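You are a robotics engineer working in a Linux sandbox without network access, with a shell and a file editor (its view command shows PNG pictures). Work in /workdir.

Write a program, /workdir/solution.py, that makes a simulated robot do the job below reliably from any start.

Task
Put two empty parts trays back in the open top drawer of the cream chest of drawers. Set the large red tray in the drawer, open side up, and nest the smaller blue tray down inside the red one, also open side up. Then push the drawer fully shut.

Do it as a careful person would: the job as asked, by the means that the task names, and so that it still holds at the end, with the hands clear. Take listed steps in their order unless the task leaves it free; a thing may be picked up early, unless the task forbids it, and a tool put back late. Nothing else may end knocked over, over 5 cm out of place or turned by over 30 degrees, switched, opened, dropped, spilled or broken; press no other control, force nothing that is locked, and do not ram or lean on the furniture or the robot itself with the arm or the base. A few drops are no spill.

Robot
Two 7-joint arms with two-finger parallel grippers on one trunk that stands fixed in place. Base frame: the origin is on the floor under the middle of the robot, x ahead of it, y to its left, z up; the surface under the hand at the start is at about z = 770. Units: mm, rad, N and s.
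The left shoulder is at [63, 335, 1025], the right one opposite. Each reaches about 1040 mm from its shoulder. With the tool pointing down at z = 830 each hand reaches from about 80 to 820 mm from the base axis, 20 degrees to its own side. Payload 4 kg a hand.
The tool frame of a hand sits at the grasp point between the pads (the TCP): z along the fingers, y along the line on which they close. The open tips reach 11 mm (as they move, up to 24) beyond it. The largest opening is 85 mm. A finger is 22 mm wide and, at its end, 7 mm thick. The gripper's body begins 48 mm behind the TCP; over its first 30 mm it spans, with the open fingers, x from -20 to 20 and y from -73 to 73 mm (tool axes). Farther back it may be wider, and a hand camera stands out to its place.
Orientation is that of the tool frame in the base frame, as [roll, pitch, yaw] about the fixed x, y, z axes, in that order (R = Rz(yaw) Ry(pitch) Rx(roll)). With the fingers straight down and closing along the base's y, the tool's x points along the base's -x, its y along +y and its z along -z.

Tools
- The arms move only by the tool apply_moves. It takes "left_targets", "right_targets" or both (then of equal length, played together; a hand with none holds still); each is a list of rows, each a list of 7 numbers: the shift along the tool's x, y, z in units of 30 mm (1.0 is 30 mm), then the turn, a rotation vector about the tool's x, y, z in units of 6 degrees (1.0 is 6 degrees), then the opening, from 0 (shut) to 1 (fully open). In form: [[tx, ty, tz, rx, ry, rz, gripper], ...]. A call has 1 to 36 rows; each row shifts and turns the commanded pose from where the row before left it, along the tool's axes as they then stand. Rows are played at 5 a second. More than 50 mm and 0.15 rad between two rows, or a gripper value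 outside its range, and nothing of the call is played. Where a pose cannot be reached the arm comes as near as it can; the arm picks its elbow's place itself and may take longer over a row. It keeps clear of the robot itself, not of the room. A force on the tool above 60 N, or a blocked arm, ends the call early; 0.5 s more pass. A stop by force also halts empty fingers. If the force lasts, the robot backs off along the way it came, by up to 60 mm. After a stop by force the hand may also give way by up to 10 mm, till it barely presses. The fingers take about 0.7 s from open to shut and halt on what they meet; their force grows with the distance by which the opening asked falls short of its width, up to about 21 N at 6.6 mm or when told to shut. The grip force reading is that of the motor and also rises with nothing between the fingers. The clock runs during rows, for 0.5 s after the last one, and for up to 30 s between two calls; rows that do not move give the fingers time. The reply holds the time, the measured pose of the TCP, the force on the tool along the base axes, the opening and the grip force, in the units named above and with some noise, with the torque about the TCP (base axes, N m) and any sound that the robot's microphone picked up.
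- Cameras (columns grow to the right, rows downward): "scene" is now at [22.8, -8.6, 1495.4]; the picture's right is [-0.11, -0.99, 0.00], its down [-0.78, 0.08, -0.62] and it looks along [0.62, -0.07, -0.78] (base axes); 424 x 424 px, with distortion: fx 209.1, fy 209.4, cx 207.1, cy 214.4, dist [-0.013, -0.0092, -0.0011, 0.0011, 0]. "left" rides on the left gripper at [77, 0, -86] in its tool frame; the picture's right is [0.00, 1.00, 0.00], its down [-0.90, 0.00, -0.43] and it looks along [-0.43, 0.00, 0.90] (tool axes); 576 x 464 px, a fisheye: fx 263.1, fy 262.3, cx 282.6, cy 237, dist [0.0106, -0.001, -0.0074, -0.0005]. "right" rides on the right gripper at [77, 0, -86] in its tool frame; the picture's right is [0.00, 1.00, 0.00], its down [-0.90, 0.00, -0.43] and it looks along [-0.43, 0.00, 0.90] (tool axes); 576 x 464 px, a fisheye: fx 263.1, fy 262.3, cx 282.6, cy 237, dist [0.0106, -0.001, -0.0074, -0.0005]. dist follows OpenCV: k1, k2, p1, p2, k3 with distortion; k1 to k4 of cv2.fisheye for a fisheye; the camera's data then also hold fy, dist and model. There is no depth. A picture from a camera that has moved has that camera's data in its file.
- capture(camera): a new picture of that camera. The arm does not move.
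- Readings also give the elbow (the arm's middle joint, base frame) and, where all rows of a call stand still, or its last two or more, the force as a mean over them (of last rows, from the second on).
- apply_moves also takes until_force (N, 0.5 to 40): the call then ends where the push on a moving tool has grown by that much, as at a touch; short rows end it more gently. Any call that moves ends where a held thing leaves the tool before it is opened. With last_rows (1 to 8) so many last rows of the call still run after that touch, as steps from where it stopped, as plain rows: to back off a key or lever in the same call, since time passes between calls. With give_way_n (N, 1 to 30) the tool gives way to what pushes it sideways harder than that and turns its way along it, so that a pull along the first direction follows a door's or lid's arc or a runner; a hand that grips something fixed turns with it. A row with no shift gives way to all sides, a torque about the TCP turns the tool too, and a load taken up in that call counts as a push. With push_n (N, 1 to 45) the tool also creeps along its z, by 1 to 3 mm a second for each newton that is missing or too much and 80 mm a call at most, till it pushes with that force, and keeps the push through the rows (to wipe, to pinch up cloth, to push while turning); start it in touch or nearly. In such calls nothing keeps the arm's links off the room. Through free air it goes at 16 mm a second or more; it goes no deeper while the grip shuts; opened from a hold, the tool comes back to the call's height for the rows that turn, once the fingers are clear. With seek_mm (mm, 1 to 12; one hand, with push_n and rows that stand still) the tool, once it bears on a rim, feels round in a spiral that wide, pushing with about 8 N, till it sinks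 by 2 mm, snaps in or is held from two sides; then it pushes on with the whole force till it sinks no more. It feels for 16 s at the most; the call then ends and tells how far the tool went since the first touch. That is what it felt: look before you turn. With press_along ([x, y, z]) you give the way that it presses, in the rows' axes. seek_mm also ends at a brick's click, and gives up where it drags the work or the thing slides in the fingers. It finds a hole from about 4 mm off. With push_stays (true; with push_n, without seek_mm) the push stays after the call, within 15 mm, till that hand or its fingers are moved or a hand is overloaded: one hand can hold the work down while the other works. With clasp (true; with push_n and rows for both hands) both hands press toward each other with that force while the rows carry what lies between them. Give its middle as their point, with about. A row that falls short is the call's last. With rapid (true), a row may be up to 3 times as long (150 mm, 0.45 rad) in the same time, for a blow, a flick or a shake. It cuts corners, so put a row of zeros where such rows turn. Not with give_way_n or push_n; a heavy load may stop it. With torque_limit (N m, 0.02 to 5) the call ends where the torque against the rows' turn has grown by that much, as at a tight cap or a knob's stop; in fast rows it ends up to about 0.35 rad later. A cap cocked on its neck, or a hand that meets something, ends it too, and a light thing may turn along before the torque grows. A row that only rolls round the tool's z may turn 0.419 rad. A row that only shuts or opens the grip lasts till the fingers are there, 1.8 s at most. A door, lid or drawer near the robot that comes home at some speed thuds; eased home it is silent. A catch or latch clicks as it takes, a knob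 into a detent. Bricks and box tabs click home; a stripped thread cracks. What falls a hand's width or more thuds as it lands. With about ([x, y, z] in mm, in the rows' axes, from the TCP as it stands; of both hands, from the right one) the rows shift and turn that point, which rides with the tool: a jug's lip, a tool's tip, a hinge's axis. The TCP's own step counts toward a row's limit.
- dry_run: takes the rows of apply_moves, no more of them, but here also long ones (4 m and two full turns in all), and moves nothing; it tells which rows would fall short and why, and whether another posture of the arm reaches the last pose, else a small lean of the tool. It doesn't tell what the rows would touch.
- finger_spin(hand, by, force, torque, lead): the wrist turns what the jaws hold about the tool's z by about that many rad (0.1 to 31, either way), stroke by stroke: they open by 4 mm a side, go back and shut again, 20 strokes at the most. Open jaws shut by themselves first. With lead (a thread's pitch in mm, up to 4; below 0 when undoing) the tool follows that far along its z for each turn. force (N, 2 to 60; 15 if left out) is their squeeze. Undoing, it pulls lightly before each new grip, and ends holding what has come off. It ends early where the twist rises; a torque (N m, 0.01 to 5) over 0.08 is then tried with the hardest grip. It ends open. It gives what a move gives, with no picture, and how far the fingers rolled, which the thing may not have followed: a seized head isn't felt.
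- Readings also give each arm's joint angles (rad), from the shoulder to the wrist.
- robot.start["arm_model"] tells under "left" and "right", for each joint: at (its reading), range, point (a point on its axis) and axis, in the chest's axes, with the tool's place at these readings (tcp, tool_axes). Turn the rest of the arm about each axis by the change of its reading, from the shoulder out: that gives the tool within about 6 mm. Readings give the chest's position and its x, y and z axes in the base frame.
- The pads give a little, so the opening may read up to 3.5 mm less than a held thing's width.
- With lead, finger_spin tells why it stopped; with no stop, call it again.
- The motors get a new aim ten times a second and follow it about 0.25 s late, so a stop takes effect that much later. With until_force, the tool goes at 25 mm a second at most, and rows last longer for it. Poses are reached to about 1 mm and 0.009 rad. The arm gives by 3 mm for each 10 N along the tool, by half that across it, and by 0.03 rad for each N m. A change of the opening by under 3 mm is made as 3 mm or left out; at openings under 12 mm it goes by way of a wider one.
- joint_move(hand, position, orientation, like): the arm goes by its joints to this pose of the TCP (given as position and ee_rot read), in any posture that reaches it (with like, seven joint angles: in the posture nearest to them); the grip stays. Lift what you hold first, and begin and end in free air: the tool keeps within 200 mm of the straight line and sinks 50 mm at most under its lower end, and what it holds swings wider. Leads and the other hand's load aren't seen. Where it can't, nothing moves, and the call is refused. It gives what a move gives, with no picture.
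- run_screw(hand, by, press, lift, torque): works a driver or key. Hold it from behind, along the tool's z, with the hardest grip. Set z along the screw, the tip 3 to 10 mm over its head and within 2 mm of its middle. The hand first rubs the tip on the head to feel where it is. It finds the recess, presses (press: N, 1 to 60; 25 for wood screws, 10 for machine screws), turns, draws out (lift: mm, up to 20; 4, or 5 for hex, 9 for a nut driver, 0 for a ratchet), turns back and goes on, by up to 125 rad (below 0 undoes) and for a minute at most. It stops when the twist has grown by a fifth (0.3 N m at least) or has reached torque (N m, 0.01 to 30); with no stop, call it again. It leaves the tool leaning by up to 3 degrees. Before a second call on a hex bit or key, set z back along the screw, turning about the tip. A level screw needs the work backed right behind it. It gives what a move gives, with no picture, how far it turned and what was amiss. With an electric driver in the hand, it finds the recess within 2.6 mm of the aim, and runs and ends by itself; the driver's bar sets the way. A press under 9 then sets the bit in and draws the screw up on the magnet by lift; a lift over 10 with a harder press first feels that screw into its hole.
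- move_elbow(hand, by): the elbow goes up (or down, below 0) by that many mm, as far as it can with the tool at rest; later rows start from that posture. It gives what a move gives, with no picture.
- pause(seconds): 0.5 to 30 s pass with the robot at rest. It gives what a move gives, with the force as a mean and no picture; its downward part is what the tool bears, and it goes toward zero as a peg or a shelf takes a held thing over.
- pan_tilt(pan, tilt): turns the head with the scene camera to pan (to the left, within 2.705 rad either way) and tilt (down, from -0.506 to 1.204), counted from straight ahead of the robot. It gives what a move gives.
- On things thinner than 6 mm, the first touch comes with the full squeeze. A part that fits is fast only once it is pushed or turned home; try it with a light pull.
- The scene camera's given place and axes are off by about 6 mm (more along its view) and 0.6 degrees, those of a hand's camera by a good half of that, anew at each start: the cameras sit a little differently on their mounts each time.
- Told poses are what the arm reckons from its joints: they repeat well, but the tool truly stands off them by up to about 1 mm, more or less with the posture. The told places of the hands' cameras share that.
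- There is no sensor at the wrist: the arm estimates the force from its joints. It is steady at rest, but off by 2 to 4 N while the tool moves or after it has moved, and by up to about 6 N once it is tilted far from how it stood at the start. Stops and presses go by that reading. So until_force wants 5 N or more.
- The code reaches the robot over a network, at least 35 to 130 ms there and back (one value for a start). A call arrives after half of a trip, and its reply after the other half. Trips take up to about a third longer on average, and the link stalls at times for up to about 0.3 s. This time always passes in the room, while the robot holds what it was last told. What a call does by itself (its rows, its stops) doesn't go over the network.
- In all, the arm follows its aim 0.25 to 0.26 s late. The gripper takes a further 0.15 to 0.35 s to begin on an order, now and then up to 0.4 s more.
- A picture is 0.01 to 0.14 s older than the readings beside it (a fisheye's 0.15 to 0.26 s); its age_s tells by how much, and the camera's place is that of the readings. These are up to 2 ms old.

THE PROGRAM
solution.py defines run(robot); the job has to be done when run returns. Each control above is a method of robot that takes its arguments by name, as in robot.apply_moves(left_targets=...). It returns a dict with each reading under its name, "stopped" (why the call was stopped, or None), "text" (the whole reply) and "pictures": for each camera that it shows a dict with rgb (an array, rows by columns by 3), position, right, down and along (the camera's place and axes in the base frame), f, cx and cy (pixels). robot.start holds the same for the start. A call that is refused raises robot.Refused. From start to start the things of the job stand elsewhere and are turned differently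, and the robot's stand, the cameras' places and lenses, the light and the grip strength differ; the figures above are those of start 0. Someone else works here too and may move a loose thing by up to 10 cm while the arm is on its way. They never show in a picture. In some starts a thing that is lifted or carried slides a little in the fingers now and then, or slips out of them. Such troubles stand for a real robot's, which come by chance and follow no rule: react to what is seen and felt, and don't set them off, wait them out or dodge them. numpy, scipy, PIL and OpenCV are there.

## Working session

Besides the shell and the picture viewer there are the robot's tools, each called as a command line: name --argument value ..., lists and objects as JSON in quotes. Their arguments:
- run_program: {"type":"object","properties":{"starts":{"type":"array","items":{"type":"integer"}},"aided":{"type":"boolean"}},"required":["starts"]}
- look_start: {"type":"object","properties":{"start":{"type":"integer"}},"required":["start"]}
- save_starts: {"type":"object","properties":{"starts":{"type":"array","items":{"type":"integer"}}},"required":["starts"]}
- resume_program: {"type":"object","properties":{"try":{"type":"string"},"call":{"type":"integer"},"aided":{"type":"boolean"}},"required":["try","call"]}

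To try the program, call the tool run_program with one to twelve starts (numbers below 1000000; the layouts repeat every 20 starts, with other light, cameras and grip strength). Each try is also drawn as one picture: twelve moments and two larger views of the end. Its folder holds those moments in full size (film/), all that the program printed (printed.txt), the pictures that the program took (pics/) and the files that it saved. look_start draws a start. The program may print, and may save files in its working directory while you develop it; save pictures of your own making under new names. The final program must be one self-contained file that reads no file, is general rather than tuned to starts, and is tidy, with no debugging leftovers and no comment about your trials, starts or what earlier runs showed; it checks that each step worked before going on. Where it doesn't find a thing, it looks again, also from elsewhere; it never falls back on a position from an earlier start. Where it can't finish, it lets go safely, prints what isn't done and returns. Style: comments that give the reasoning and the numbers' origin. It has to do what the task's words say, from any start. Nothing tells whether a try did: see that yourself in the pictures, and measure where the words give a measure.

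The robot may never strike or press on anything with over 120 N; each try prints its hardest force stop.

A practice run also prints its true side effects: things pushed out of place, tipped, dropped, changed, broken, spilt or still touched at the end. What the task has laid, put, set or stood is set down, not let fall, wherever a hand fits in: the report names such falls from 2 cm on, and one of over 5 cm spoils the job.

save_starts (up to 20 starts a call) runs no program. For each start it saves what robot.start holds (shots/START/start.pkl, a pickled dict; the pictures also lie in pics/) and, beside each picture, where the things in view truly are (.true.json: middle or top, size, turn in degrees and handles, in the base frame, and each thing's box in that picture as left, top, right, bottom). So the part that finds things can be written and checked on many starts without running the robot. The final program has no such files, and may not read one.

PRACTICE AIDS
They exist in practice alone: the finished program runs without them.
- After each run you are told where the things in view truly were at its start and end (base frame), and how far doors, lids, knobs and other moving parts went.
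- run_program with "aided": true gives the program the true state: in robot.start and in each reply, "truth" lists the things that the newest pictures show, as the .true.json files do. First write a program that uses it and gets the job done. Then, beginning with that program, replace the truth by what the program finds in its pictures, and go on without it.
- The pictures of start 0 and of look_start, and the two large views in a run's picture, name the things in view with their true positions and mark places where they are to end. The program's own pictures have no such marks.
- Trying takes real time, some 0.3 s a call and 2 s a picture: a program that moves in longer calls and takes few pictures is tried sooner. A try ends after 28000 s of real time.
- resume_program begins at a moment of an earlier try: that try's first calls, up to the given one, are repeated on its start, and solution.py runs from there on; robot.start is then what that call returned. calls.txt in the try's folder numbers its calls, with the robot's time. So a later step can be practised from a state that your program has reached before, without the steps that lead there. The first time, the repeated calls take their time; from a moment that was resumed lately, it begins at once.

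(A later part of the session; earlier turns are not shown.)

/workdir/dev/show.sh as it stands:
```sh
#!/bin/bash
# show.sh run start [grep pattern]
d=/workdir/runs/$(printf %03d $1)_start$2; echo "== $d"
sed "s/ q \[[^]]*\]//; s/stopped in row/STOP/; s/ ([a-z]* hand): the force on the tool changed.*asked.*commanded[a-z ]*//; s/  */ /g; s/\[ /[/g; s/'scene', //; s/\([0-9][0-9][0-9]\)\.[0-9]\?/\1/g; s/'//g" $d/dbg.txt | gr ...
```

run_program --starts '[0,1,2,4,5,6,7,8,9,11,12,13]' --aided true

```text
start 0: the program ran to its end; ended at 149 s after 70 calls; force stops 0; side effects: none; picture: runs/007_start0/film.png
truly, at the start (base frame, mm): reject tray middle [746.0, -3.0, 1023.0], turned -159.0 degrees; insole chest second column first drawer inside top [477.0, -185.0, 770.0], turned -176.0 degrees; strap tray middle [782.0, 382.0, 1018.0], turned -22.0 degrees; insole chest second column first drawer middle [449.0, -187.0, 829.0], slid to 300.0 (shut 0.0, open 420.0)
truly, at the end (base frame, mm): reject tray middle [685.0, -188.0, 795.0], turned 95.0 degrees; strap tray middle [689.0, -193.0, 794.0], turned -85.0 degrees; insole chest second column first drawer middle [748.0, -164.0, 829.0], slid to -0.0 (shut 0.0, open 420.0)
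truly, parts that move: insole chest second column first drawer slides from 0 (shut) to 420 (open) mm: 300 at the start, -0 to 300 on the way, -0 at the end; insole chest first column first drawer slides from 0 (shut) to 420 (open) mm: 0 at the start, 0 to 0 on the way, 0 at the end; insole chest second column second drawer slides from 0 (shut) to 420 (open) mm: 0 at the start, 0 to 0 on the way, 0 at the end; insole chest first column second drawer slides from 0 (shut) to 420 (open) mm: 0 at the start, 0 to 0 on the way, 0 at the end
Done: the trays are nested in the drawer, and the drawer is shut.

start 1: the program ran to its end; ended at 381 s after 180 calls; force stops 0; side effects: none; picture: runs/007_start1/film.png
truly, at the start (base frame, mm): reject tray middle [698.0, -330.0, 1028.0], turned -98.0 degrees; insole chest second column first drawer inside top [499.0, -154.0, 775.0], turned -174.0 degrees; strap tray middle [869.0, 316.0, 1023.0], turned 38.0 degrees; insole chest second column first drawer middle [471.0, -157.0, 833.0], slid to 300.0 (shut 0.0, open 420.0)
truly, at the end (base frame, mm): reject tray middle [711.0, -156.0, 800.0], turned -83.0 degrees; strap tray middle [708.0, -168.0, 799.0], turned -83.0 degrees; insole chest second column first drawer middle [769.0, -124.0, 833.0], slid to -0.0 (shut 0.0, open 420.0)
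truly, parts that move: insole chest second column first drawer slides from 0 (shut) to 420 (open) mm: 300 at the start, -0 to 300 on the way, -0 at the end; insole chest first column first drawer slides from 0 (shut) to 420 (open) mm: 0 at the start, 0 to 0 on the way, 0 at the end; insole chest first column second drawer slides from 0 (shut) to 420 (open) mm: 0 at the start, 0 to 0 on the way, 0 at the end
Trying again: the tray slipped out of the fingers.
Setting it down anew: the tray met something on its way down.
Trying again: the tray slipped out of the fingers.
Trying again: the tray slipped out of the fingers.
Trying again: the tray slipped out of the fingers.
Trying again: the tray slipped out of the fingers.
Setting it down anew: the tray met something on its way down.
Setting it down anew: the tray met something on its way down.
Trying again: the tray met something on its way down.
Done: the trays are nested in the drawer, and the drawer is shut.

start 2: the program ran to its end; ended at 150 s after 71 calls; force stops 0; side effects: none; picture: runs/007_start2/film.png
truly, at the start (base frame, mm): reject tray middle [695.0, -157.0, 1016.0], turned 94.0 degrees; insole chest second column first drawer inside top [489.0, -24.0, 763.0], turned 173.0 degrees; strap tray middle [767.0, 174.0, 1011.0], turned -26.0 degrees; insole chest second column first drawer middle [460.0, -21.0, 821.0], slid to 300.0 (shut 0.0, open 420.0)
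truly, at the end (base frame, mm): reject tray middle [696.0, -74.0, 788.0], turned 83.0 degrees; strap tray middle [705.0, -80.0, 787.0], turned -97.0 degrees; insole chest second column first drawer middle [758.0, -57.0, 821.0], slid to -0.0 (shut 0.0, open 420.0); passed sample tray middle [665.0, -648.0, 1011.0], turned 173.0 degrees
truly, parts that move: insole chest second column first drawer slides from 0 (shut) to 420 (open) mm: 300 at the start, -0 to 300 on the way, -0 at the end; insole chest first column first drawer slides from 0 (shut) to 420 (open) mm: 0 at the start, 0 to 0 on the way, 0 at the end
Done: the trays are nested in the drawer, and the drawer is shut.

start 4: the program ran to its end; ended at 386 s after 203 calls; force stops 0; side effects: none; picture: runs/007_start4/film.png
truly, at the start (base frame, mm): reject tray middle [672.0, -268.0, 1025.0], turned -53.0 degrees; insole chest second column first drawer inside top [469.0, -166.0, 772.0], turned -177.0 degrees; strap tray middle [640.0, 295.0, 1020.0], turned -143.0 degrees; insole chest second column first drawer middle [441.0, -167.0, 830.0], slid to 300.0 (shut 0.0, open 420.0)
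truly, at the end (base frame, mm): reject tray middle [377.0, -196.0, 797.0], turned -87.0 degrees; insole chest second column first drawer inside top [469.0, -166.0, 772.0], turned -177.0 degrees; strap tray middle [657.0, 209.0, 1020.0], turned -144.0 degrees; insole chest second column first drawer middle [441.0, -167.0, 830.0], slid to 300.0 (shut 0.0, open 420.0)
truly, parts that move: insole chest second column first drawer slides from 0 (shut) to 420 (open) mm: 300 at the start, 300 to 300 on the way, 300 at the end; insole chest second column second drawer slides from 0 (shut) to 420 (open) mm: 0 at the start, 0 to 0 on the way, 0 at the end; insole chest first column first drawer slides from 0 (shut) to 420 (open) mm: 0 at the start, 0 to 0 on the way, 0 at the end
Setting it down anew: the arm cannot carry the tray there.
Setting it down anew: the arm cannot carry the tray there.
Trying again: the arm cannot carry the tray there.
Trying again: the right hand did not get to its pose.
Setting it down anew: the arm cannot carry the tray there.
Setting it down anew: the arm cannot carry the tray there.
Trying again: the arm cannot carry the tray there.
Setting it down anew: the arm cannot carry the tray there.
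Setting it down anew: the arm cannot carry the tray there.
Trying again: the arm cannot carry the tray there.
Setting it down anew: the arm cannot carry the tray there.
Setting it down anew: the arm cannot carry the tray there.
Trying again: the arm cannot carry the tray there.
Setting it down anew: the arm cannot carry the tray there.
Setting it down anew: the arm cannot carry the tray there.
Trying again: the arm cannot carry the tray there.
Setting it down anew: the arm cannot carry the tray there.
Setting it down anew: the arm cannot carry the tray there.
Trying again: the arm cannot carry the tray there.
Trying again: the right hand did not get to its pose.
Trying again: the right hand did not get to its pose.
Trying again: the right hand did not get to its pose.
Trying again: the right hand did not get to its pose.
Setting it down anew: the arm cannot carry the tray there.
Setting it down anew: the arm cannot carry the tray there.
Trying again: the arm cannot carry the tray there.
Trying again: the fingers met something above the tray's floor.
Not done (too many setbacks): the blue tray is not put away, the drawer is not shut.

start 5: the program ran to its end; ended at 146 s after 73 calls; force stops 0; side effects: none; picture: runs/007_start5/film.png
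truly, at the start (base frame, mm): reject tray middle [721.0, -201.0, 1033.0], turned 128.0 degrees; insole chest second column first drawer inside top [437.0, -42.0, 780.0], turned 177.0 degrees; strap tray middle [692.0, 265.0, 1028.0], turned -57.0 degrees; insole chest second column first drawer middle [409.0, -40.0, 839.0], slid to 300.0 (shut 0.0, open 420.0); passed sample tray middle [654.0, -598.0, 1028.0], turned 177.0 degrees
truly, at the end (base frame, mm): reject tray middle [649.0, -81.0, 805.0], turned 86.0 degrees; strap tray middle [653.0, -85.0, 804.0], turned -93.0 degrees; insole chest second column first drawer middle [708.0, -59.0, 839.0], slid to -0.0 (shut 0.0, open 420.0); passed sample tray middle [654.0, -598.0, 1028.0], turned 177.0 degrees
truly, parts that move: insole chest second column first drawer slides from 0 (shut) to 420 (open) mm: 300 at the start, -0 to 300 on the way, -0 at the end; insole chest first column first drawer slides from 0 (shut) to 420 (open) mm: 0 at the start, 0 to 0 on the way, 0 at the end; insole chest first column second drawer slides from 0 (shut) to 420 (open) mm: 0 at the start, 0 to 0 on the way, 0 at the end
Done: the trays are nested in the drawer, and the drawer is shut.

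start 6: the program ran to its end; ended at 177 s after 90 calls; force stops 0; side effects: none; picture: runs/007_start6/film.png
truly, at the start (base frame, mm): reject tray middle [810.0, -237.0, 1034.0], turned -49.0 degrees; insole chest second column first drawer inside top [711.0, -337.0, 782.0], turned -138.0 degrees; strap tray middle [573.0, 294.0, 1029.0], turned 172.0 degrees; insole chest second column first drawer middle [690.0, -355.0, 840.0], slid to 300.0 (shut 0.0, open 420.0)
truly, at the end (base frame, mm): reject tray middle [884.0, -214.0, 806.0], turned -48.0 degrees; strap tray middle [887.0, -218.0, 805.0], turned 133.0 degrees; insole chest second column first drawer middle [914.0, -155.0, 840.0], slid to -0.0 (shut 0.0, open 420.0)
truly, parts that move: insole chest second column first drawer slides from 0 (shut) to 420 (open) mm: 300 at the start, -0 to 300 on the way, -0 at the end; insole chest first column first drawer slides from 0 (shut) to 420 (open) mm: 0 at the start, 0 to 0 on the way, 0 at the end; insole chest second column second drawer slides from 0 (shut) to 420 (open) mm: 0 at the start, 0 to 0 on the way, 0 at the end; insole chest first column second drawer slides from 0 (shut) to 420 (open) mm: 0 at the start, 0 to 0 on the way, 0 at the end
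Done: the trays are nested in the drawer, and the drawer is shut.

start 7: the program ran to its end; ended at 233 s after 114 calls; force stops 0; side effects: none; picture: runs/007_start7/film.png
truly, at the start (base frame, mm): reject tray middle [763.0, -78.0, 1024.0], turned -165.0 degrees; insole chest second column first drawer inside top [675.0, -336.0, 771.0], turned -137.0 degrees; strap tray middle [441.0, 173.0, 1019.0], turned -54.0 degrees; insole chest second column first drawer middle [655.0, -355.0, 829.0], slid to 300.0 (shut 0.0, open 420.0)
truly, at the end (base frame, mm): reject tray middle [843.0, -209.0, 796.0], turned 133.0 degrees; strap tray middle [848.0, -212.0, 795.0], turned -47.0 degrees; insole chest second column first drawer middle [873.0, -149.0, 829.0], slid to -0.0 (shut 0.0, open 420.0)
truly, parts that move: insole chest second column first drawer slides from 0 (shut) to 420 (open) mm: 300 at the start, -0 to 300 on the way, -0 at the end; insole chest first column first drawer slides from 0 (shut) to 420 (open) mm: 0 at the start, 0 to 0 on the way, 0 at the end; insole chest second column second drawer slides from 0 (shut) to 420 (open) mm: 0 at the start, 0 to 0 on the way, 0 at the end; insole chest first column second drawer slides from 0 (shut) to 420 (open) mm: 0 at the start, 0 to 0 on the way, 0 at the end
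Trying again: the right hand did not get to its pose.
Setting it down anew: the tray met something on its way down.
Setting it down anew: the tray met something on its way down.
Trying again: the tray slipped out of the fingers.
Done: the trays are nested in the drawer, and the drawer is shut.

start 8: the program ran to its end; ended at 196 s after 96 calls; force stops 0; side effects: none; picture: runs/007_start8/film.png
truly, at the start (base frame, mm): reject tray middle [819.0, -117.0, 1025.0], turned 172.0 degrees; insole chest second column first drawer inside top [493.0, 26.0, 772.0], turned 179.0 degrees; strap tray middle [873.0, 219.0, 1020.0], turned 37.0 degrees; insole chest second column first drawer middle [465.0, 26.0, 830.0], slid to 300.0 (shut 0.0, open 420.0)
truly, at the end (base frame, mm): reject tray middle [705.0, -4.0, 797.0], turned 89.0 degrees; insole chest second column first drawer inside top [793.0, 21.0, 772.0], turned 179.0 degrees; strap tray middle [701.0, -9.0, 796.0], turned 89.0 degrees; insole chest second column first drawer middle [765.0, 21.0, 830.0], slid to -0.0 (shut 0.0, open 420.0)
truly, parts that move: insole chest second column first drawer slides from 0 (shut) to 420 (open) mm: 300 at the start, -0 to 300 on the way, -0 at the end; insole chest third column first drawer slides from 0 (shut) to 420 (open) mm: 0 at the start, 0 to 0 on the way, 0 at the end; insole chest first column first drawer slides from 0 (shut) to 420 (open) mm: 0 at the start, 0 to 0 on the way, 0 at the end
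Done: the trays are nested in the drawer, and the drawer is shut.

start 9: the program ran to its end; ended at 157 s after 71 calls; force stops 0; side effects: none; picture: runs/007_start9/film.png
truly, at the start (base frame, mm): reject tray middle [804.0, -180.0, 1034.0], turned 51.0 degrees; insole chest second column first drawer inside top [486.0, -145.0, 781.0], turned -173.0 degrees; strap tray middle [633.0, 150.0, 1029.0], turned -179.0 degrees; insole chest second column first drawer middle [458.0, -148.0, 839.0], slid to 300.0 (shut 0.0, open 420.0)
truly, at the end (base frame, mm): reject tray middle [697.0, -143.0, 806.0], turned -83.0 degrees; strap tray middle [700.0, -148.0, 805.0], turned 98.0 degrees; insole chest second column first drawer middle [756.0, -112.0, 839.0], slid to -0.0 (shut 0.0, open 420.0)
truly, parts that move: insole chest second column first drawer slides from 0 (shut) to 420 (open) mm: 300 at the start, -0 to 300 on the way, -0 at the end; insole chest third column first drawer slides from 0 (shut) to 420 (open) mm: 0 at the start, 0 to 0 on the way, 0 at the end; insole chest second column second drawer slides from 0 (shut) to 420 (open) mm: 0 at the start, 0 to 0 on the way, 0 at the end; insole chest first column first drawer slides from 0 (shut) to 420 (open) mm: 0 at the start, 0 to 0 on the way, 0 at the end
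Done: the trays are nested in the drawer, and the drawer is shut.

start 11: the program ran to its end; ended at 108 s after 77 calls; force stops 0; side effects: none; picture: runs/007_start11/film.png
truly, at the start (base frame, mm): reject tray middle [574.0, -505.0, 1016.0], turned 89.0 degrees; insole chest second column first drawer inside top [469.0, -273.0, 763.0], turned 173.0 degrees; strap tray middle [810.0, 194.0, 1011.0], turned 54.0 degrees; insole chest second column first drawer middle [441.0, -270.0, 822.0], slid to 300.0 (shut 0.0, open 420.0)
truly, at the end (base frame, mm): reject tray middle [377.0, -286.0, 788.0], turned 84.0 degrees; insole chest second column first drawer inside top [469.0, -273.0, 763.0], turned 173.0 degrees; strap tray middle [810.0, 194.0, 1011.0], turned 54.0 degrees; insole chest second column first drawer middle [441.0, -270.0, 822.0], slid to 300.0 (shut 0.0, open 420.0)
truly, parts that move: insole chest second column first drawer slides from 0 (shut) to 420 (open) mm: 300 at the start, 300 to 300 on the way, 300 at the end; insole chest second column second drawer slides from 0 (shut) to 420 (open) mm: 0 at the start, 0 to 0 on the way, 0 at the end
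Trying again: the left hand did not get to its pose.
Trying again: the left hand did not get to its pose.
Trying again: the left hand did not get to its pose.
Trying again: the left hand did not get to its pose.
Trying again: the left hand did not get to its pose.
Trying again: the left hand did not get to its pose.
Trying again: the left hand did not get to its pose.
Trying again: the left hand did not get to its pose.
Trying again: the left hand did not get to its pose.
Trying again: the left hand did not get to its pose.
Trying again: the left hand did not get to its pose.
Trying again: the left hand did not get to its pose.
Trying again: the left hand did not get to its pose.
Not done (too many setbacks): the blue tray is not put away, the drawer is not shut.

start 12: the program ran to its end; ended at 251 s after 127 calls; force stops 0; side effects: reject tray was dropped, not set down; picture: runs/007_start12/film.png
truly, at the start (base frame, mm): reject tray middle [882.0, -288.0, 1016.0], turned -22.0 degrees; insole chest second column first drawer inside top [513.0, -181.0, 763.0], turned -174.0 degrees; strap tray middle [585.0, 304.0, 1011.0], turned 95.0 degrees; insole chest second column first drawer middle [485.0, -184.0, 821.0], slid to 300.0 (shut 0.0, open 420.0)
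truly, at the end (base frame, mm): reject tray middle [415.0, -233.0, 788.0], turned -94.0 degrees; insole chest second column first drawer inside top [513.0, -181.0, 763.0], turned -174.0 degrees; strap tray middle [409.0, -247.0, 787.0], turned 87.0 degrees; insole chest second column first drawer middle [485.0, -184.0, 821.0], slid to 300.0 (shut 0.0, open 420.0)
truly, parts that move: insole chest second column first drawer slides from 0 (shut) to 420 (open) mm: 300 at the start, 300 to 300 on the way, 300 at the end; insole chest second column second drawer slides from 0 (shut) to 420 (open) mm: 0 at the start, 0 to 0 on the way, 0 at the end; insole chest first column first drawer slides from 0 (shut) to 420 (open) mm: 0 at the start, 0 to 0 on the way, 0 at the end
Setting it down anew: the tray met something on its way down.
Setting it down anew: the tray met something on its way down.
Trying again: the tray is not where the fingers should hold it.
Setting it down anew: the tray met something on its way down.
Trying again: the tray slipped out of the fingers.
Not done (the blue tray was not found): the blue tray is not put away, the drawer is not shut.

start 13: the program ran to its end; ended at 191 s after 92 calls; force stops 0; side effects: none; picture: runs/007_start13/film.png
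truly, at the start (base frame, mm): reject tray middle [717.0, -167.0, 1023.0], turned -166.0 degrees; insole chest second column first drawer inside top [489.0, -245.0, 770.0], turned 178.0 degrees; strap tray middle [903.0, 227.0, 1018.0], turned 48.0 degrees; insole chest second column first drawer middle [461.0, -244.0, 829.0], slid to 300.0 (shut 0.0, open 420.0)
truly, at the end (base frame, mm): reject tray middle [703.0, -277.0, 795.0], turned 88.0 degrees; strap tray middle [701.0, -283.0, 794.0], turned 88.0 degrees; insole chest second column first drawer middle [761.0, -255.0, 829.0], slid to -0.0 (shut 0.0, open 420.0)
truly, parts that move: insole chest second column first drawer slides from 0 (shut) to 420 (open) mm: 300 at the start, -0 to 300 on the way, -0 at the end; insole chest second column second drawer slides from 0 (shut) to 420 (open) mm: 0 at the start, 0 to 0 on the way, 0 at the end; insole chest first column first drawer slides from 0 (shut) to 420 (open) mm: 0 at the start, 0 to 0 on the way, 0 at the end; insole chest first column second drawer slides from 0 (shut) to 420 (open) mm: 0 at the start, 0 to 0 on the way, 0 at the end
Done: the trays are nested in the drawer, and the drawer is shut.
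```

```bash
cd /workdir && dev/show.sh 7 12 . 200 | tail -n +9 | cut -c1-190; grep -A14 "PLAN blue" runs/007_start4/dbg.txt | head -24 | cut -c1-260;  grep -A5 "PLAN blue" runs/007_start11/dbg.txt | head -6 | cut -c1-260
```

```text
chest [right, right] [548 -178 992] yaw -174 out 297 sup 0.89 ERR [0.3 0.8 1.4] yaw -0.3 out -2.8
 #8 t17 r 10 [328 -479 1213] F [-0.6 -0.5 -0.7] op 15.6 
find red [scene] at [892 -295 1017 ] yaw -22 tilt 0.0 ERR [10.5 -7.6 1. ] yaw -0.5 truetilt 0 sup 1.00
find blue [scene] at [588 299 1012] yaw -86 tilt 0.0 ERR [3.3 -4.3 1.3] yaw -1.0 truetilt 0 sup 1.00
PLAN red right w2 lean30 s24 op44 final (126,24,89)
 #10 t24 r 27 [753 -245 1094] F [0.5 1.2 0.1] op 44.4 
find red [right] at [882 -289 1015] yaw -22 tilt 0.0 ERR [0.4 -1.2 -0.3] yaw -0.4 truetilt 0 sup 1.00
 #13 t26 r 3 [743 -236 1097] F [0.9 0.9 0.8] op 44.4 
find red [right] at [880 -288 1016] yaw -22 tilt 0.0 ERR [-1.1 -0.9 0.6] yaw -0.2 truetilt 0 sup 0.99
 #16 t29 r 14 7 [752 -210 1046] F [-0.8 2.3 0.1] op 44.4 
 #17 t33 r 19 7 [752 -210 1019] F [0.5 2.2 1.3] op 44.4 STOP 16
 #18 t34 r 4 [752 -210 1025] F [0.3 1.6 0.1] op 44.4 
 #19 t36 r 4 [752 -210 1025] F [0.2 2. 0. ] op 4.0 
 #20 t39 r 9 [741 -237 1094] F [0.9 0.8 0.9] op 4.0 
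 #21 t44 r 23 [433 -66.2 1091] F [1.7 0.5 -1.7] op 4.0 
held red at [425 -215 1083] yaw -84 tilt 1.3 ERR [1. -0.9 0.5] yaw -0.1 truetilt 0 sup 1.00 moved [0. -0.4 0.2] [-1.7 0.1 0. ] TRUE [-1. -0.6 -0.3]
 #24 t47 r 10 [434 -64.2 923] F [2.1 0.2 -2.1] op 4.0 
held red at [424 -214 914] yaw -84 tilt 0.8 ERR [-0.3 -1.1 0.5] yaw -0.2 truetilt 1 sup 1.00 moved [0.1 -1.3 0. ] [-0.7 0.1 -0.1] TRUE [-1. -0.6 -0.5]
 #27 t50 r 15 7 [435 -65.3 860] F [1.4 -0.4 -1.9] op 4.0 
held red at [423 -215 850] yaw -85 tilt 0.4 ERR [-0.2 -1.1 0.9] yaw 0.4 truetilt 1 sup 1.00 moved [0. -1.8 0.1] [-0.4 0.1 -0.1] TRUE [-1. -1.3 -0.8]
 #30 t54 r 13 7 [435 -64.4 810] F [0.7 0.9 -1.3] op 4.0 
 #31 t56 r 15 7 [436 -64.1 797] F [0.8 -0.1 -0.5] op 4.0 STOP 10
 #32 t58 r 4 [435 -64.1 797] F [1. 0. -1.6] op 16.0 
 #33 t60 r 7 [435 -63.6 852] F [1.1 0.4 -1.8] op 16.0 
 #34 t62 r 10 [437 -63.9 1037] F [1.8 1.8 -0.4] op 16.0 
find red [right] at [426 -212 788] yaw -84 tilt 0.0 ERR [0.4 0.7 0.8] yaw -0.1 truetilt 0 sup 0.99
 #37 t67 r 18 [329 -479 1213] F [0.8 0.5 -0.4] op 16.0 
find blue [scene] at [587 299 1012] yaw -86 tilt 0.0 ERR [2.5 -4.7 1.4] yaw -1.2 truetilt 0 sup 1.00
PLAN blue left w2 lean0 s0 op44 final (124,27,90)
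 #39 t71 l 15 [579 422 1093] F [1.7 0.8 -0.1] op 44.8 
find blue [left] at [585 305 1009] yaw -85 tilt 0.0 ERR [0. 1. -1.1] yaw -0.5 truetilt 0 sup 0.98
 #42 t75 l 14 7 [575 427 1045] F [-0.3 2.1 0.5] op 44.8 
 #43 t79 l 20 7 [575 427 1016] F [2. 1.6 -0.2] op 44.8 STOP 17
 #44 t80 l 4 [575 427 1022] F [0.8 -0.2 -1.5] op 44.8 
 #45 t82 l 4 [575 427 1022] F [-0.1 1.5 -1.4] op 4.0 
 #46 t84 l 8 [575 427 1092] F [0.9 0.3 -1.8] op 4.0 
 #47 t90 l 28 [413 -95.2 1093] F [0.5 0.1 -0.6] op 4.0 
held blue at [426 -217 1080] yaw -84 tilt 0.3 ERR [-0.6 0.3 12.1] yaw -0.2 truetilt 0 sup 0.97 moved [-0. 0.4 -1.2] [-0.2 0.4 -0. ] TRUE [0.5 1. -13.3]
find red [left] None
 #50 t94 l 10 [414 -94.4 924] F [0.9 1.6 -3.6] op 4.0 
held blue at [425 -216 911] yaw -84 tilt 3.1 ERR [-2.2 0.1 18.7] yaw -0.2 truetilt 1 sup 0.96 moved [-0.1 -2.2 -1.2] [-3. 0.3 -0.1] TRUE [0.3 1. -19.9]
find red [left] None
 #53 t98 l 15 7 [416 -94.7 861] F [-0.7 1.8 -1.8] op 4.0 
held blue at [427 -217 848] yaw -84 tilt 0.2 ERR [-1.4 -0.2 19.1] yaw -0.2 truetilt 1 sup 0.81 moved [-0.1 -1.2 -1.2] [-0.1 0.1 -0.1] TRUE [-0. 0.3 -20.3]
find red [left] None
 #56 t102 l 12 7 [416 -95.2 817] F [0.4 0.7 -0.2] op 4.0 STOP 12
SETBACK the tray met something on its way down
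 #57 t107 l 26 [414 -95.6 1098 ] F [1.5 -0.5 -2.3] op 4.0 
PLAN blue left w2 lean0 s0 op0 final (124,27,90)
 #58 t110 l 10 [413 -94.9 1092] F [2. -0.8 -2.2] op 4.0 
held blue at [425 -217 1077] yaw -84 tilt 1.1 ERR [-1.4 -1.3 27.9] yaw -0.5 truetilt 3 sup 0.86 moved [-0.2 -1.1 -2.2] [-1.3 0.5 -0.2] TRUE [-1.2 0.8 -30.1]
find red [left] None
 #61 t113 l 10 [415 -95.2 925] F [1.9 0.7 -0.4] op 4.0 
held blue at [426 -217 911] yaw -84 tilt 3.1 ERR [-1.6 -0.7 28.9] yaw -0.3 truetilt 3 sup 0.96 moved [-0.1 -2.5 -1.8] [-3.1 0.4 -0.1] TRUE [-0.5 0.3 -30.8]
find red [left] None
 #64 t117 l 15 7 [416 -94.2 862] F [-1.4 -0.1 -1.3] op 4.0 
held blue at [427 -216 849] yaw -84 tilt 2.0 ERR [-2.9 -0.6 29.1] yaw -0.2 truetilt 3 sup 0.83 moved [-0.2 -2.9 -1.5] [-2. 0.2 -0.1] TRUE [-0.4 0.7 -30.6]
find red [left] None
 #67 t121 l 13 7 [417 -95.7 823] F [2.2 0.6 0.6] op 4.0 STOP 12
SETBACK the tray met something on its way down
 #68 t126 l 25 [418 -95.3 1097] F [1.6 1. -2.8] op 4.0 
PLAN blue left w2 lean0 s0 op0 final (124,27,90)
 #69 t129 l 9 [414 -94. 1092] F [0.7 1.3 -1.9] op 4.4 
held blue at [423 -216 1079] yaw -85 tilt 6.9 ERR [-4. -2.7 40.3] yaw -0.5 truetilt 7 sup 0.58 moved [-0.3 -6.5 -1.5] [-7.2 0.4 -0.4] TRUE [-2.5 0.1 -42. ]
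SETBACK the tray is not where the fingers should hold it
 #72 t136 l 36 7 [414 -94.9 938] F [0.6 0.1 0.5] op 0.0 STOP 32 (left hand): the held thing left the tool; the commanded pose is now the measured one 
 #73 t138 l 4 [414 -94.9 938] F [0.3 -0.1 0.6] op 16.0 
 #74 t140 l 7 [414 -95.2 994 ] F [-0.6 0.7 -1. ] op 16.0 
 #75 t144 l 20 [330 481 1211] F [1. -0.2 -1.4] op 16.0 
find blue [scene] at [424 -198 784] yaw -85 tilt 0.0 ERR [-3.7 -1.3 -2.6] yaw -1.3 truetilt 0 sup 0.98
 #77 t147 r 10 [401 -192 1151] F [0.5 0.5 -0.4] op 16.0 
 #79 t153 r 26 [401 -192 1152 ] F [1.2 0.3 -0.3] op 16.0 
find blue [right, right] at [429 -197 782] yaw -85 tilt 0.0 ERR [1. -0. -4.7] yaw -0.6 truetilt 0 sup 1.00
PLAN blue left w2 lean0 s0 op44 final (124,27,90)
 #81 t157 r 10 [329 -480 1213] F [0.5 1.2 -0.2] op 16.0 
 #82 t165 l 36 [417 -68.4 1102] F [0.7 0.3 1.1] op 44.0 
 #83 t166 l 1 [418 -74.4 1100] F [1.8 0.4 0.4] op 44.0 
 #84 t174 l 36 7 [418 -75. 925] F [2.5 0.2 0. ] op 44.0 
 #85 t177 l 13 7 [419 -75.2 865] F [1.5 1.6 -0.5] op 44.0 
find blue [left] at [427 -198 782] yaw -84 tilt 0.0 ERR [-0.7 -1.8 -4.2] yaw 0.0 truetilt 0 sup 1.00
 #88 t180 l 13 7 [414 -76. 816] F [2. 0.2 0. ] op 44.0 
 #89 t184 l 19 7 [415 -76.8 792] F [0.8 -0.5 -1.4] op 44.0 STOP 15
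 #90 t185 l 4 [414 -76.2 798 ] F [1. 2.9 -2.8] op 44.0 
 #91 t191 l 4 [414 -76.2 798 ] F [0.4 1.9 -1.4] op 8.0 
 #92 t193 l 8 [414 -75.8 867] F [-0.1 0.9 -1.9] op 8.0 
 #93 t194 l 3 [414 -96. 870] F [-0.1 1.1 -2.9] op 8.0 
held blue at [425 -218 856 ] yaw -84 tilt 2.9 ERR [-1.2 1.1 -1. ] yaw -0.1 truetilt 1 sup 0.87 moved [0.4 -1.7 -1.7] [-2.6 0.3 0. ] TRUE [1.7 0.3 -0.7]
find red [left] at [427 -242 853] yaw -84 tilt 3.2 ERR [1.2 -1.1 -4.1] yaw 0.2 truetilt 1 sup 0.91
 #96 t197 l 11 7 [415 -114 868] F [0. 2.4 -1.3] op 8.0 STOP 8
SETBACK the tray met something on its way down
 #97 t202 l 22 [414 -112 1096] F [1.1 1. -3.6] op 8.0 
PLAN blue left w2 lean0 s0 op0 final (127,55,90)
 #98 t203 l 3 [415 -125 1107] F [0.9 -0.5 -3.5] op 8.0 
held blue at [429 -247 1088] yaw -84 tilt 6.8 ERR [0.9 1.9 0.1] yaw 0.1 truetilt 4 sup 0.82 moved [0.4 -0.1 0.3] [-5.2 0.3 0.1] TRUE [2.3 0.7 0.1]
find red [left] None
 #101 t206 l 7 [414 -127 996] F [1.2 -0.5 -1.1] op 8.0 
held blue at [429 -249 978] yaw -83 tilt 6.7 ERR [0.5 1.9 0.1] yaw 0.6 truetilt 4 sup 0.83 moved [0.4 -0.5 0.2] [-5.4 0.3 0.1] TRUE [2.3 0.6 0.1]
find red [left] None
 #104 t210 l 16 7 [414 -127 937] F [0.2 1.8 2.7] op 13.2 
SETBACK the tray slipped out of the fingers
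 #105 t215 l 22 [334 467 1239] F [2.3 1. -0.4] op 16.0 
find blue [scene] None
 #107 t217 l 3 [329 479 1211] F [2.4 -0.8 -1.1] op 16.0 
 #108 t219 r 10 [401 -192 1151] F [0.5 0. 0.3] op 16.0 
 #110 t225 r 26 [400 -192 1152 ] F [-0.1 -0.3 -0.2] op 16.0 
find blue [right, right] None
 #112 t228 r 10 [329 -480 1212] F [-0.9 0.8 0.1] op 16.0 
 #115 t233 l 12 [581 298 1152] F [-0.4 0.1 -1.4] op 16.0 
find blue [left] None
 #117 t236 l 11 [330 480 1213] F [1.7 0. -1.4] op 16.0 
 #120 t240 r 9 [551 -515 1151] F [-0.3 0.6 1.1] op 16.0 
find blue [right] None
 #122 t243 r 8 [329 -481 1211] F [0.9 0.1 0.7] op 16.0 
 #125 t248 r 12 [569 -204 1152] F [0.2 -0.8 1.2] op 16.0 
find blue [right] None
 #127 t251 r 12 [329 -478 1212] F [1.2 0.6 -1.4] op 16.0 
PLAN blue left w0 lean0 s0 op44 final (124,31,-90)
  #198 t377 l 12  [ 541.5  210.1 1105.8] F [-0.4  0.9  0.9] op 44.5 q [0.37, 0.45, 0.23, 1.09, -0.1, 1.61, 0.75]  
find blue ['scene', 'left'] at [ 635.6  276.4 1022.5] yaw -143 tilt 0.0 ERR [ -4.4 -18.6   2.5] yaw -0.0 truetilt 0 sup 0.95
  #201 t381 l 14 7 [ 537.8  203.1 1061.8] F [1.2 0.8 1.4] op 44.5 q [0.41, 0.44, 0.25, 1.24, -0.11, 1.47, 0.76] stopped in row 14 (left hand): the force on the tool changed by as much as was asked; the commanded pose now l 
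  #202 t382 l 4  [ 537.3  201.9 1105.8] F [0.5 0.2 0.3] op 44.5 q [0.4, 0.44, 0.25, 1.1, -0.1, 1.61, 0.74]  
SETBACK the fingers met something above the tray's floor
  #203 t386 l 12  [ 329.4  480.2 1223.4] F [-0.2  0.4  0.6] op 16.3 q [0.02, 0.0, 0.54, 1.29, -0.0, 1.85, 0.68]  
PLAN blue left w0 lean20 s0 op44 spot (-125,-360,89)
  #39 t63 r 12  [ 331.7 -480.2 1209.6] F [ 0.3  0.2 -2. ] op 16.0 q [-1.25, 0.04, -0.78, 1.3, 0.03, 1.81, -0.64]  
  #40 t65 l 28  [ 343.   438.1 1191. ] F [0.5 1.3 1.9] op 44.0 q [1.73, -0.71, 0.93, 1.45, 0.65, 2.05, 3.06]  
SETBACK the left hand did not get to its pose
  #41 t66 l 4  [ 342.3  439.3 1190.4] F [1.3 1.5 1.6] op 16.0 q [1.73, -0.72, 0.93, 1.45, 0.66, 2.05, 3.06]  
find blue ['scene'] at [ 798.1  187.6 1009. ] yaw -127 tilt 0.0 ERR [-11.9  -6.4  -2. ] yaw -0.8 truetilt 0 sup 1.00
```

```bash
cd /workdir && sed -n 9,48p runs/007_start4/dbg.txt | grep -v green | sed 's/  */ /g; s/stopped in row/STOP/' | cut -c1-200;  sed -n 1,60p runs/007_start11/dbg.txt | grep " l " | head -8 | cut -c1-260
```

```text
 #8 t18 r 11 [ 328.9 -480.3 1224.2] F [-0.7 0.6 -0.9] op 16.0 q [1.14, -0.18, 1.4, 1.3, 0.18, 1.87, -1.7] 
find red ['scene'] at [ 668.8 -272.8 1028.6] yaw -53 tilt 0.0 ERR [-3.2 -4.8 3.6] yaw 0.1 truetilt 0 sup 0.96
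find blue ['scene'] at [ 639.7 285.5 1023.7] yaw -143 tilt 0.0 ERR [-0.3 -9.5 3.7] yaw 0.5 truetilt 0 sup 1.00
PLAN red right w2 lean0 s0 op44 final (124,23,89)
 #10 t25 r 23 [ 579.5 -154. 1105.3] F [ 0. 0.3 -1.2] op 44.0 q [3.0, -0.87, 1.7, 0.86, 0.94, 1.93, -0.13] 
find red ['scene', 'right'] at [ 676.1 -268.7 1025.8] yaw -53 tilt 0.0 ERR [ 4.1 -0.7 0.8] yaw 0.4 truetilt 0 sup 0.99
 #13 t29 r 14 7 [ 587. -152.2 1055.9] F [ 0. -0.2 -0.6] op 44.0 q [2.94, -0.92, 1.7, 1.01, 0.95, 1.81, -0.2] 
 #14 t33 r 19 7 [ 586.1 -151.2 1025.6] F [-0.5 -0.1 0.4] op 44.0 q [2.92, -0.95, 1.7, 1.09, 0.96, 1.74, -0.23] STOP 16 (right hand): the force on the tool changed by as much as was asked; the commande
 #15 t34 r 4 [ 586.3 -151. 1031.7] F [ 0. 0.6 -2.1] op 44.0 q [2.92, -0.94, 1.7, 1.08, 0.95, 1.76, -0.22] 
 #16 t36 r 4 [ 586.3 -151.1 1031.5] F [-0.4 -0.3 -1.7] op 4.0 q [2.92, -0.94, 1.7, 1.08, 0.96, 1.75, -0.22] 
 #17 t39 r 8 [ 586.1 -151.3 1101.6] F [ 0.8 0.1 -1.9] op 4.0 q [3.01, -0.88, 1.7, 0.84, 0.95, 1.92, -0.12] 
 #18 t40 r 16 [ 577.6 -124.5 1105. ] F [ 0.2 -1.3 -1.9] op 4.0 q [3.06, -0.87, 1.73, 0.84, 0.93, 1.91, -0.3] 
SETBACK the arm cannot carry the tray there
 #19 t41 r 3 [ 577.3 -125.3 1107.7] F [-0.3 -0.5 -1.7] op 4.0 q [3.06, -0.9, 1.63, 0.83, 1.01, 1.95, -0.33] 
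PLAN red right w2 lean0 s0 op0 final (124,23,89)
 #20 t42 r 15 [ 577.9 -125.4 1108.9] F [ 0. -0.8 -2.1] op 4.0 q [3.06, -0.88, 1.67, 0.82, 0.97, 1.94, -0.32] 
SETBACK the arm cannot carry the tray there
 #21 t43 r 3 [ 577.8 -125.4 1108.4] F [ 0.1 -0.6 -2.1] op 4.0 q [3.06, -0.89, 1.67, 0.82, 0.97, 1.94, -0.32] 
PLAN red right w2 lean0 s0 op0 final (124,23,89)
 #22 t44 r 15 [ 578. -123.2 1108.3] F [ 0.1 -0.5 -2.1] op 4.0 q [3.06, -0.89, 1.67, 0.82, 0.97, 1.94, -0.33] 
SETBACK the arm cannot carry the tray there
 #23 t49 r 36 7 [ 577.5 -124.2 1031.5] F [-0.1 -0.8 -0.2] op 4.0 q [2.97, -0.96, 1.67, 1.08, 0.98, 1.76, -0.44] STOP 19 (right hand): the force on the tool changed by as much as was asked; the command
 #24 t50 r 4 [ 577.5 -124.3 1031.4] F [-0.4 -0.1 -0.7] op 16.0 q [2.96, -0.96, 1.67, 1.08, 0.97, 1.76, -0.44] 
 #25 t53 r 7 [ 576.8 -124. 1086.5] F [ 0.2 -0.5 -1. ] op 16.0 q [3.02, -0.9, 1.67, 0.91, 0.96, 1.88, -0.37] 
 #26 t56 r 14 [ 328.4 -479.5 1224.2] F [ 0.7 -0.4 -1.2] op 16.0 q [1.4, -0.43, 1.2, 1.3, 0.44, 1.97, -0.45] 
find red ['scene'] at [ 656.2 -264.9 1028. ] yaw -62 tilt 0.0 ERR [11.2 -9.9 3. ] yaw 0.2 truetilt 0 sup 1.00
find blue ['scene'] at [ 639.5 285.6 1023.7] yaw -142 tilt 0.0 ERR [-0.5 -9.4 3.7] yaw 0.5 truetilt 0 sup 1.00
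PLAN red right w2 lean0 s0 op44 final (124,23,89)
 #28 t61 r 14 [ 587.4 -134.9 1105.3] F [-0.5 -0.4 -1.9] op 44.0 q [3.06, -0.94, 1.56, 0.79, 1.1, 2.0, -0.33] 
find red ['scene', 'right'] at [ 649.5 -257.1 1025.8] yaw -62 tilt 0.0 ERR [ 4.5 -2.1 0.8] yaw 0.2 truetilt 0 sup 0.99
 #31 t62 r 3 [ 587.3 -135.3 1105.5] F [-0.6 -0.5 -2. ] op 44.0 q [3.06, -0.94, 1.56, 0.79, 1.1, 2.0, -0.33] 
SETBACK the right hand did not get to its pose
 #32 t66 r 14 [ 328. -478.5 1223.7] F [ 0.1 1.5 -1.2] op 16.0 q [1.4, -0.44, 1.18, 1.31, 0.45, 1.97, -0.45] 
find red ['scene'] at [ 651.6 -263.6 1028.2] yaw -62 tilt 0.0 ERR [ 6.6 -8.6 3.2] yaw 0.2 truetilt 0 sup 0.97
find blue ['scene'] at [ 639.5 285.6 1023.8] yaw -143 tilt 0.0 ERR [-0.5 -9.4 3.8] yaw 0.5 truetilt 0 sup 1.00
PLAN red right w2 lean0 s0 op44 final (124,23,89)
 #34 t70 r 14 [ 581.4 -131.8 1104.4] F [ 0.6 0.4 -0.3] op 44.0 q [3.06, -0.88, 1.74, 0.81, 0.94, 1.93, -0.3] 
  #1 t2 l 7  [ 340.7  441.5 1195.3] F [1.2 0.1 0.1] op 16.0 q [1.71, -0.68, 0.98, 1.42, 0.63, 2.05, 3.06]  
  #4 t5 l 4  [ 341.   440.6 1195.2] F [1.2 0.  0.1] op 16.0 q [1.71, -0.68, 0.98, 1.42, 0.63, 2.05, 3.06]  
  #7 t9 l 4  [ 340.9  441.5 1195. ] F [ 0.8 -0.1  1.7] op 16.0 q [1.71, -0.68, 0.96, 1.43, 0.63, 2.05, 3.06]  
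  #10 t16 l 9  [ 339.8  442.5 1193.7] F [0.3 0.  1. ] op 16.0 q [1.7, -0.69, 0.96, 1.43, 0.63, 2.05, 3.06]  
  #12 t18 l 4  [ 339.7  442.5 1193.7] F [ 0.9 -0.2  0.7] op 16.0 q [1.7, -0.69, 0.95, 1.44, 0.64, 2.04, 3.06]  
  #31 t51 r 15 7 [ 393.  -139.6  794.8] F [ 2.5  0.1 -0.4] op 4.0 q [-0.02, 0.74, -0.79, 2.03, 0.82, 0.72, -1.41] stopped in row 7 (right hand): the force on the tool changed by as much as was asked; the commanded pose now l 
  #37 t59 l 13  [ 339.7  443.5 1193.6] F [ 1.1 -0.2  1.3] op 16.0 q [1.7, -0.69, 0.95, 1.44, 0.64, 2.05, 3.07]  
  #40 t65 l 28  [ 343.   438.1 1191. ] F [0.5 1.3 1.9] op 44.0 q [1.73, -0.71, 0.93, 1.45, 0.65, 2.05, 3.06]  
```

```bash
cd /workdir && dev/show.sh 7 7 "held|SETBACK|STOP|PLAN" 200; grep -B3 "did not get" runs/007_start7/dbg.txt | cut -c1-200; dev/show.sh 7 1 "held|SETBACK|STOP|PLAN|op 4.0" 200 | sed 's/F \[[^]]*\]//; s/; the comm.*//'
```

```text
== /workdir/runs/007_start7
PLAN red right w2 lean0 s0 op44 final (128,24,89)
SETBACK the right hand did not get to its pose
PLAN red right w2 lean0 s0 op44 final (128,24,89)
 #20 t48 r 20 7 [619 -116 1023] F [1.5 -0.6 0.5] op 44.4 STOP 17
held red at [624 -414 1090] yaw -46 tilt 1.2 ERR [-1.1 -1.5 0.2] yaw -0.5 truetilt 1 sup 1.00 moved [-0. -0.4 -0.3] [0.6 0.4 -0.1] TRUE [-0.2 1.1 -0.5]
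held red at [625 -414 920] yaw -46 tilt 1.2 ERR [-1.3 -0.7 -0.4] yaw -0.2 truetilt 1 sup 1.00 moved [-0. -0.6 -0.3] [1.1 0.4 0.2] TRUE [0.5 0.4 0.1]
held red at [626 -414 857] yaw -46 tilt 0.5 ERR [-0.8 -0.2 -0.3] yaw -0.2 truetilt 0 sup 0.97 moved [-0. 0. -0.6] [0.7 -0.1 0.2] TRUE [0.4 0.4 -0.3]
 #33 t69 r 13 7 [524 -306 831] F [0. 0.2 -0.4] op 4.1 STOP 11
SETBACK the tray met something on its way down
PLAN red right w2 lean0 s0 op0 final (128,24,89)
held red at [616 -421 1089] yaw -46 tilt 1.2 ERR [-2.4 -15.5 70.6] yaw -0.5 truetilt 14 sup 0.68 moved [-0.7 -10. -2.8] [1. -0.5 0. ] TRUE [-10.5 1.8 -73.4]
held red at [626 -414 918] yaw -47 tilt 1.4 ERR [-1.7 -16.4 73.4] yaw -0.6 truetilt 15 sup 0.71 moved [-0.6 -9.9 -1.6] [1.4 -0.4 -0. ] TRUE [-11.5 2. -75. ]
held red at [627 -414 857 ] yaw -46 tilt 0.8 ERR [-6.7 -9.3 49. ] yaw -0.1 truetilt 5 sup 0.70 moved [-0.2 -9.4 -0.4] [0.8 -0.1 -0.1] TRUE [-2.2 1.5 -49.4]
 #44 t88 r 13 7 [530 -300 840] F [0.8 -0.1 0.7] op 4.1 STOP 9
SETBACK the tray met something on its way down
 #45 t90 r 24 [531 -300 958] F [0.3 0. -0.9] op 0.0 STOP 11 (right hand): the held thing left the tool; the commanded pose is now the measured one 
SETBACK the tray slipped out of the fingers
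PLAN red right w2 lean0 s0 op44 final (128,24,89)
 #58 t124 r 20 7 [532 -299 795] F [0.7 -1.1 1.1] op 44.0 STOP 16
held red at [626 -413 865] yaw -46 tilt 0.3 ERR [0.5 0.2 -0.6] yaw -0.1 truetilt 0 sup 1.00 moved [0.1 0.1 -0.4] [0.3 -0. 0.1] TRUE [-0.1 -0.5 0.3]
 #66 t137 r 15 7 [524 -307 801] F [0.8 -0.4 -0.9] op 4.1 STOP 9
PLAN blue right w2 lean10 s-19 op44 final (129,29,89)
PLAN blue right w2 lean10 s0 op44 final (129,29,89)
PLAN blue right w2 lean10 s0 op44 final (129,29,89)
 #84 t164 r 19 7 [420 204 1025] F [0.9 -0.8 1.3] op 44.0 STOP 16
held blue at [625 -421 1087] yaw -47 tilt 0.3 ERR [-0.7 -1. -1.2] yaw -0.2 truetilt 0 sup 1.00 moved [-0.1 -0.6 -0.3] [-0.4 0.2 -0.1] TRUE [-0.3 0.7 0.9]
held blue at [628 -419 920] yaw -47 tilt 1.0 ERR [-1.1 -0.3 -0.9] yaw -0.1 truetilt 0 sup 1.00 moved [-0.1 -0.7 -0.4] [-0.8 -0. 0. ] TRUE [0.4 0.6 0.4]
held blue at [629 -418 855] yaw -47 tilt 0.5 ERR [-0.7 -1. 0.1] yaw 0.3 truetilt 1 sup 0.99 moved [-0. -0.4 -0.2] [0.2 0. -0.1] TRUE [-0.3 0.8 -0.3]
 #98 t190 r 15 7 [545 -329 807] F [1.1 -1.1 0.5] op 4.1 STOP 9
 #111 t224 r 36 15 [688 -322 950] F [-2.3 -3.1 0.3] op 0.0 STOP 25
 #112 t228 r 20 40 [688 -322 950] F [-3.6 -2.6 -0.3] op 0.0 STOP 17
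find green ['scene'] None
PLAN red right w2 lean0 s0 op44 final (128,24,89)
  #10 t28 r 32  [ 604.4 -118.4 1101.3] F [ 0.  -0.9 -0.1] op 44.4 q [3.08, -0.93, 1.63, 0.77, 1.06, 1.92, 1.04]  
SETBACK the right hand did not get to its pose
== /workdir/runs/007_start1
PLAN red right w2 lean10 s-23 op44 final (130,23,89)
 #14 t31 r 20 7 [694 -178 1030]  op 43.9 STOP 16
 #16 t34 r 4 [695 -178 1036]  op 4.0 
 #17 t36 r 8 [686 -178 1106]  op 4.0 
 #18 t41 r 20 [372 -42.2 1101]  op 4.0 
held red at [412 -186 1093 ] yaw -83 tilt 1.0 ERR [-1.4 0.4 4. ] yaw 0.6 truetilt 3 sup 1.00 moved [0. -0.5 0.1] [-1. -0.1 0.2] TRUE [0.5 1.3 -4. ]
 #21 t44 r 10 [371 -44.6 930]  op 4.0 
held red at [410 -188 922] yaw -83 tilt 1.5 ERR [-3.1 0.2 3.2] yaw -0.1 truetilt 3 sup 0.98 moved [-0.1 -2.7 -0.1] [-1.5 0. -0. ] TRUE [0.5 1.1 -3.3]
 #24 t48 r 16 7 [374 -43.7 868 ]  op 0.0 STOP 16 (right hand): the held thing left the tool
SETBACK the tray slipped out of the fingers
PLAN red left w2 lean0 s0 op44 final (130,23,89)
 #38 t88 l 20 7 [397 -45.1 800]  op 43.9 STOP 15
 #40 t92 l 4 [397 -44.6 805]  op 4.0 
 #41 t94 l 8 [397 -45. 876]  op 4.0 
 #42 t95 l 3 [395 -40.4 874]  op 4.0 
held red at [418 -187 866 ] yaw -83 tilt 2.1 ERR [5. 0.9 30. ] yaw -0.3 truetilt 1 sup 0.89 moved [0.3 4.9 -2.1] [-2. 0.2 -0. ] TRUE [0.4 0.7 -32.1]
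 #45 t98 l 15 7 [390 -42.3 837 ]  op 4.0 STOP 12
SETBACK the tray met something on its way down
 #46 t100 l 25 [390 -42.3 917]  op 0.0 STOP 8 (left hand): the held thing left the tool
SETBACK the tray slipped out of the fingers
PLAN red left w2 lean0 s0 op44 final (130,23,89)
 #60 t140 l 19 7 [390 -37.4 800]  op 43.9 STOP 14
 #62 t144 l 4 [390 -36.5 806]  op 4.0 
 #63 t146 l 8 [390 -36.6 877]  op 4.0 
 #64 t147 l 3 [393 -41.7 873]  op 4.0 
held red at [411 -189 865] yaw -84 tilt 1.8 ERR [1.3 -0.1 -1.4] yaw 0.5 truetilt 0 sup 1.00 moved [0.4 0.5 -0.5] [-1.7 0.2 0.3] TRUE [0.2 0. 0.8]
 #67 t151 l 14 7 [394 -41.1 817]  op 4.0 
 #68 t153 l 16 7 [395 -41.4 806]  op 4.0 STOP 9
PLAN blue left w0 lean20 s-19 op44 spot (-124,-240,89)
PLAN blue left w0 lean30 s0 op44 spot (-124,-240,89)
 #83 t179 l 19 7 [778 239 1030]  op 43.9 STOP 16
 #85 t183 l 4 [778 238 1036]  op 4.0 
 #86 t185 l 9 [760 261 1106 ]  op 4.0 
 #87 t188 l 15 [685 73.5 1104]  op 0.0 STOP 10 (left hand): the held thing left the tool
SETBACK the tray slipped out of the fingers
PLAN blue left w0 lean10 s-19 op44 final (130,35,-90)
 #97 t204 l 19 7 [687 138 1030]  op 43.9 STOP 14
 #99 t208 l 4 [687 138 1036 ]  op 4.0 
 #100 t210 l 8 [680 141 1106]  op 0.0 STOP 8 (left hand): the held thing left the tool
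SETBACK the tray slipped out of the fingers
PLAN blue left w0 lean10 s0 op44 final (130,35,-90)
 #110 t226 l 19 7 [704 139 1030]  op 43.9 STOP 15
 #112 t230 l 4 [704 140 1035]  op 4.0 
 #113 t232 l 8 [698 144 1098]  op 0.0 STOP 7 (left hand): the held thing left the tool
SETBACK the tray slipped out of the fingers
PLAN blue left w0 lean10 s-19 op44 final (130,35,-90)
 #120 t247 l 19 7 [688 153 1030]  op 43.9 STOP 15
 #122 t250 l 4 [688 153 1036]  op 4.0 
 #123 t252 l 8 [680 157 1105]  op 4.0 
 #124 t259 l 28 [417 -75.6 1100]  op 4.0 
held blue at [418 -199 1085] yaw 97 tilt 2.7 ERR [1.7 0.2 5.6] yaw -0.3 truetilt 3 sup 0.98 moved [-0.5 -7. -1.1] [-2.4 -0.1 0.2] TRUE [-0.6 -4.5 -6.7]
 #127 t262 l 10 [409 -76. 935]  op 4.0 
held blue at [409 -200 917] yaw 97 tilt 4.6 ERR [0.8 -0.3 2.8] yaw -0.5 truetilt 3 sup 0.98 moved [-0.4 -3.1 -3.9] [4.8 -0.2 -0.1] TRUE [-0.1 -4.1 -6.8]
 #130 t266 l 16 7 [413 -75.7 872]  op 4.0 
held blue at [414 -200 854] yaw 96 tilt 7.2 ERR [1.4 0. 5.8] yaw -0.7 truetilt 4 sup 0.94 moved [-0.4 -3.8 -4.1] [6.8 -0.4 -0.2] TRUE [-0.4 -4.8 -10. ]
 #133 t271 l 13 7 [414 -75.8 827]  op 4.0 STOP 13
SETBACK the tray met something on its way down
 #134 t276 l 26 [411 -76.3 1105 ]  op 4.0 
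PLAN blue left w0 lean10 s-19 op0 final (130,35,-90)
 #135 t278 l 3 [417 -75.8 1102]  op 4.0 
held blue at [421 -199 1086] yaw 97 tilt 4.3 ERR [4.9 -0.5 18.3] yaw 0.7 truetilt 8 sup 0.94 moved [-0.4 -11. -2.4] [-4.3 -0.1 0.2] TRUE [0.7 -4.7 -20.7]
 #138 t281 l 10 [405 -76.5 935]  op 4.0 
held blue at [410 -200 919] yaw 97 tilt 1.8 ERR [5.7 -0.1 18.6] yaw 0.6 truetilt 8 sup 0.92 moved [-0.3 -9.2 -1.5] [1.7 -0.1 -0. ] TRUE [0.3 -4.2 -20.1]
 #141 t285 l 16 7 [407 -76.4 872]  op 4.0 
held blue at [411 -200 855] yaw 96 tilt 4.1 ERR [4.9 -0.3 17.7] yaw 0.4 truetilt 8 sup 0.85 moved [-0.4 -7.7 -2.8] [4.1 -0.3 -0.1] TRUE [0.3 -4.3 -20.6]
 #144 t289 l 13 7 [411 -75.6 839]  op 4.0 STOP 11
SETBACK the tray met something on its way down
 #145 t294 l 25 [408 -75.8 1106]  op 4.0 
PLAN blue left w0 lean10 s-19 op0 final (130,35,-90)
 #146 t296 l 3 [418 -75.6 1102]  op 4.0 
held blue at [421 -199 1086] yaw 97 tilt 3.9 ERR [4.7 -0.5 17.2] yaw 0.8 truetilt 6 sup 0.97 moved [-0.4 -9.8 -2.4] [-3.8 -0.2 0.2] TRUE [0.5 -3.9 -19.6]
 #149 t299 l 10 [406 -77. 934]  op 4.0 
held blue at [409 -200 919] yaw 96 tilt 1.9 ERR [4.8 0.2 18.7] yaw 0.1 truetilt 6 sup 0.93 moved [-0.4 -8.4 -1.4] [2. -0.1 0.1] TRUE [0. -4.3 -20.2]
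 #152 t303 l 15 7 [409 -76.1 872]  op 4.0 
held blue at [412 -200 855] yaw 96 tilt 5.9 ERR [3.9 -0.1 16.7] yaw 0.4 truetilt 6 sup 0.86 moved [-0.4 -6.5 -3.5] [6. -0.4 -0.1] TRUE [-0.1 -4.7 -20.3]
 #155 t307 l 13 7 [411 -76.8 834]  op 4.0 STOP 12
SETBACK the tray met something on its way down
 #156 t308 l 36 7 [411 -76.6 830 ]  op 4.0 STOP 5
PLAN none
PLAN none
 #177 t370 l 36 15 [518 -152 951]  op 0.0 STOP 26
 #178 t374 l 21 40 [518 -151 951]  op 0.0 STOP 20
```

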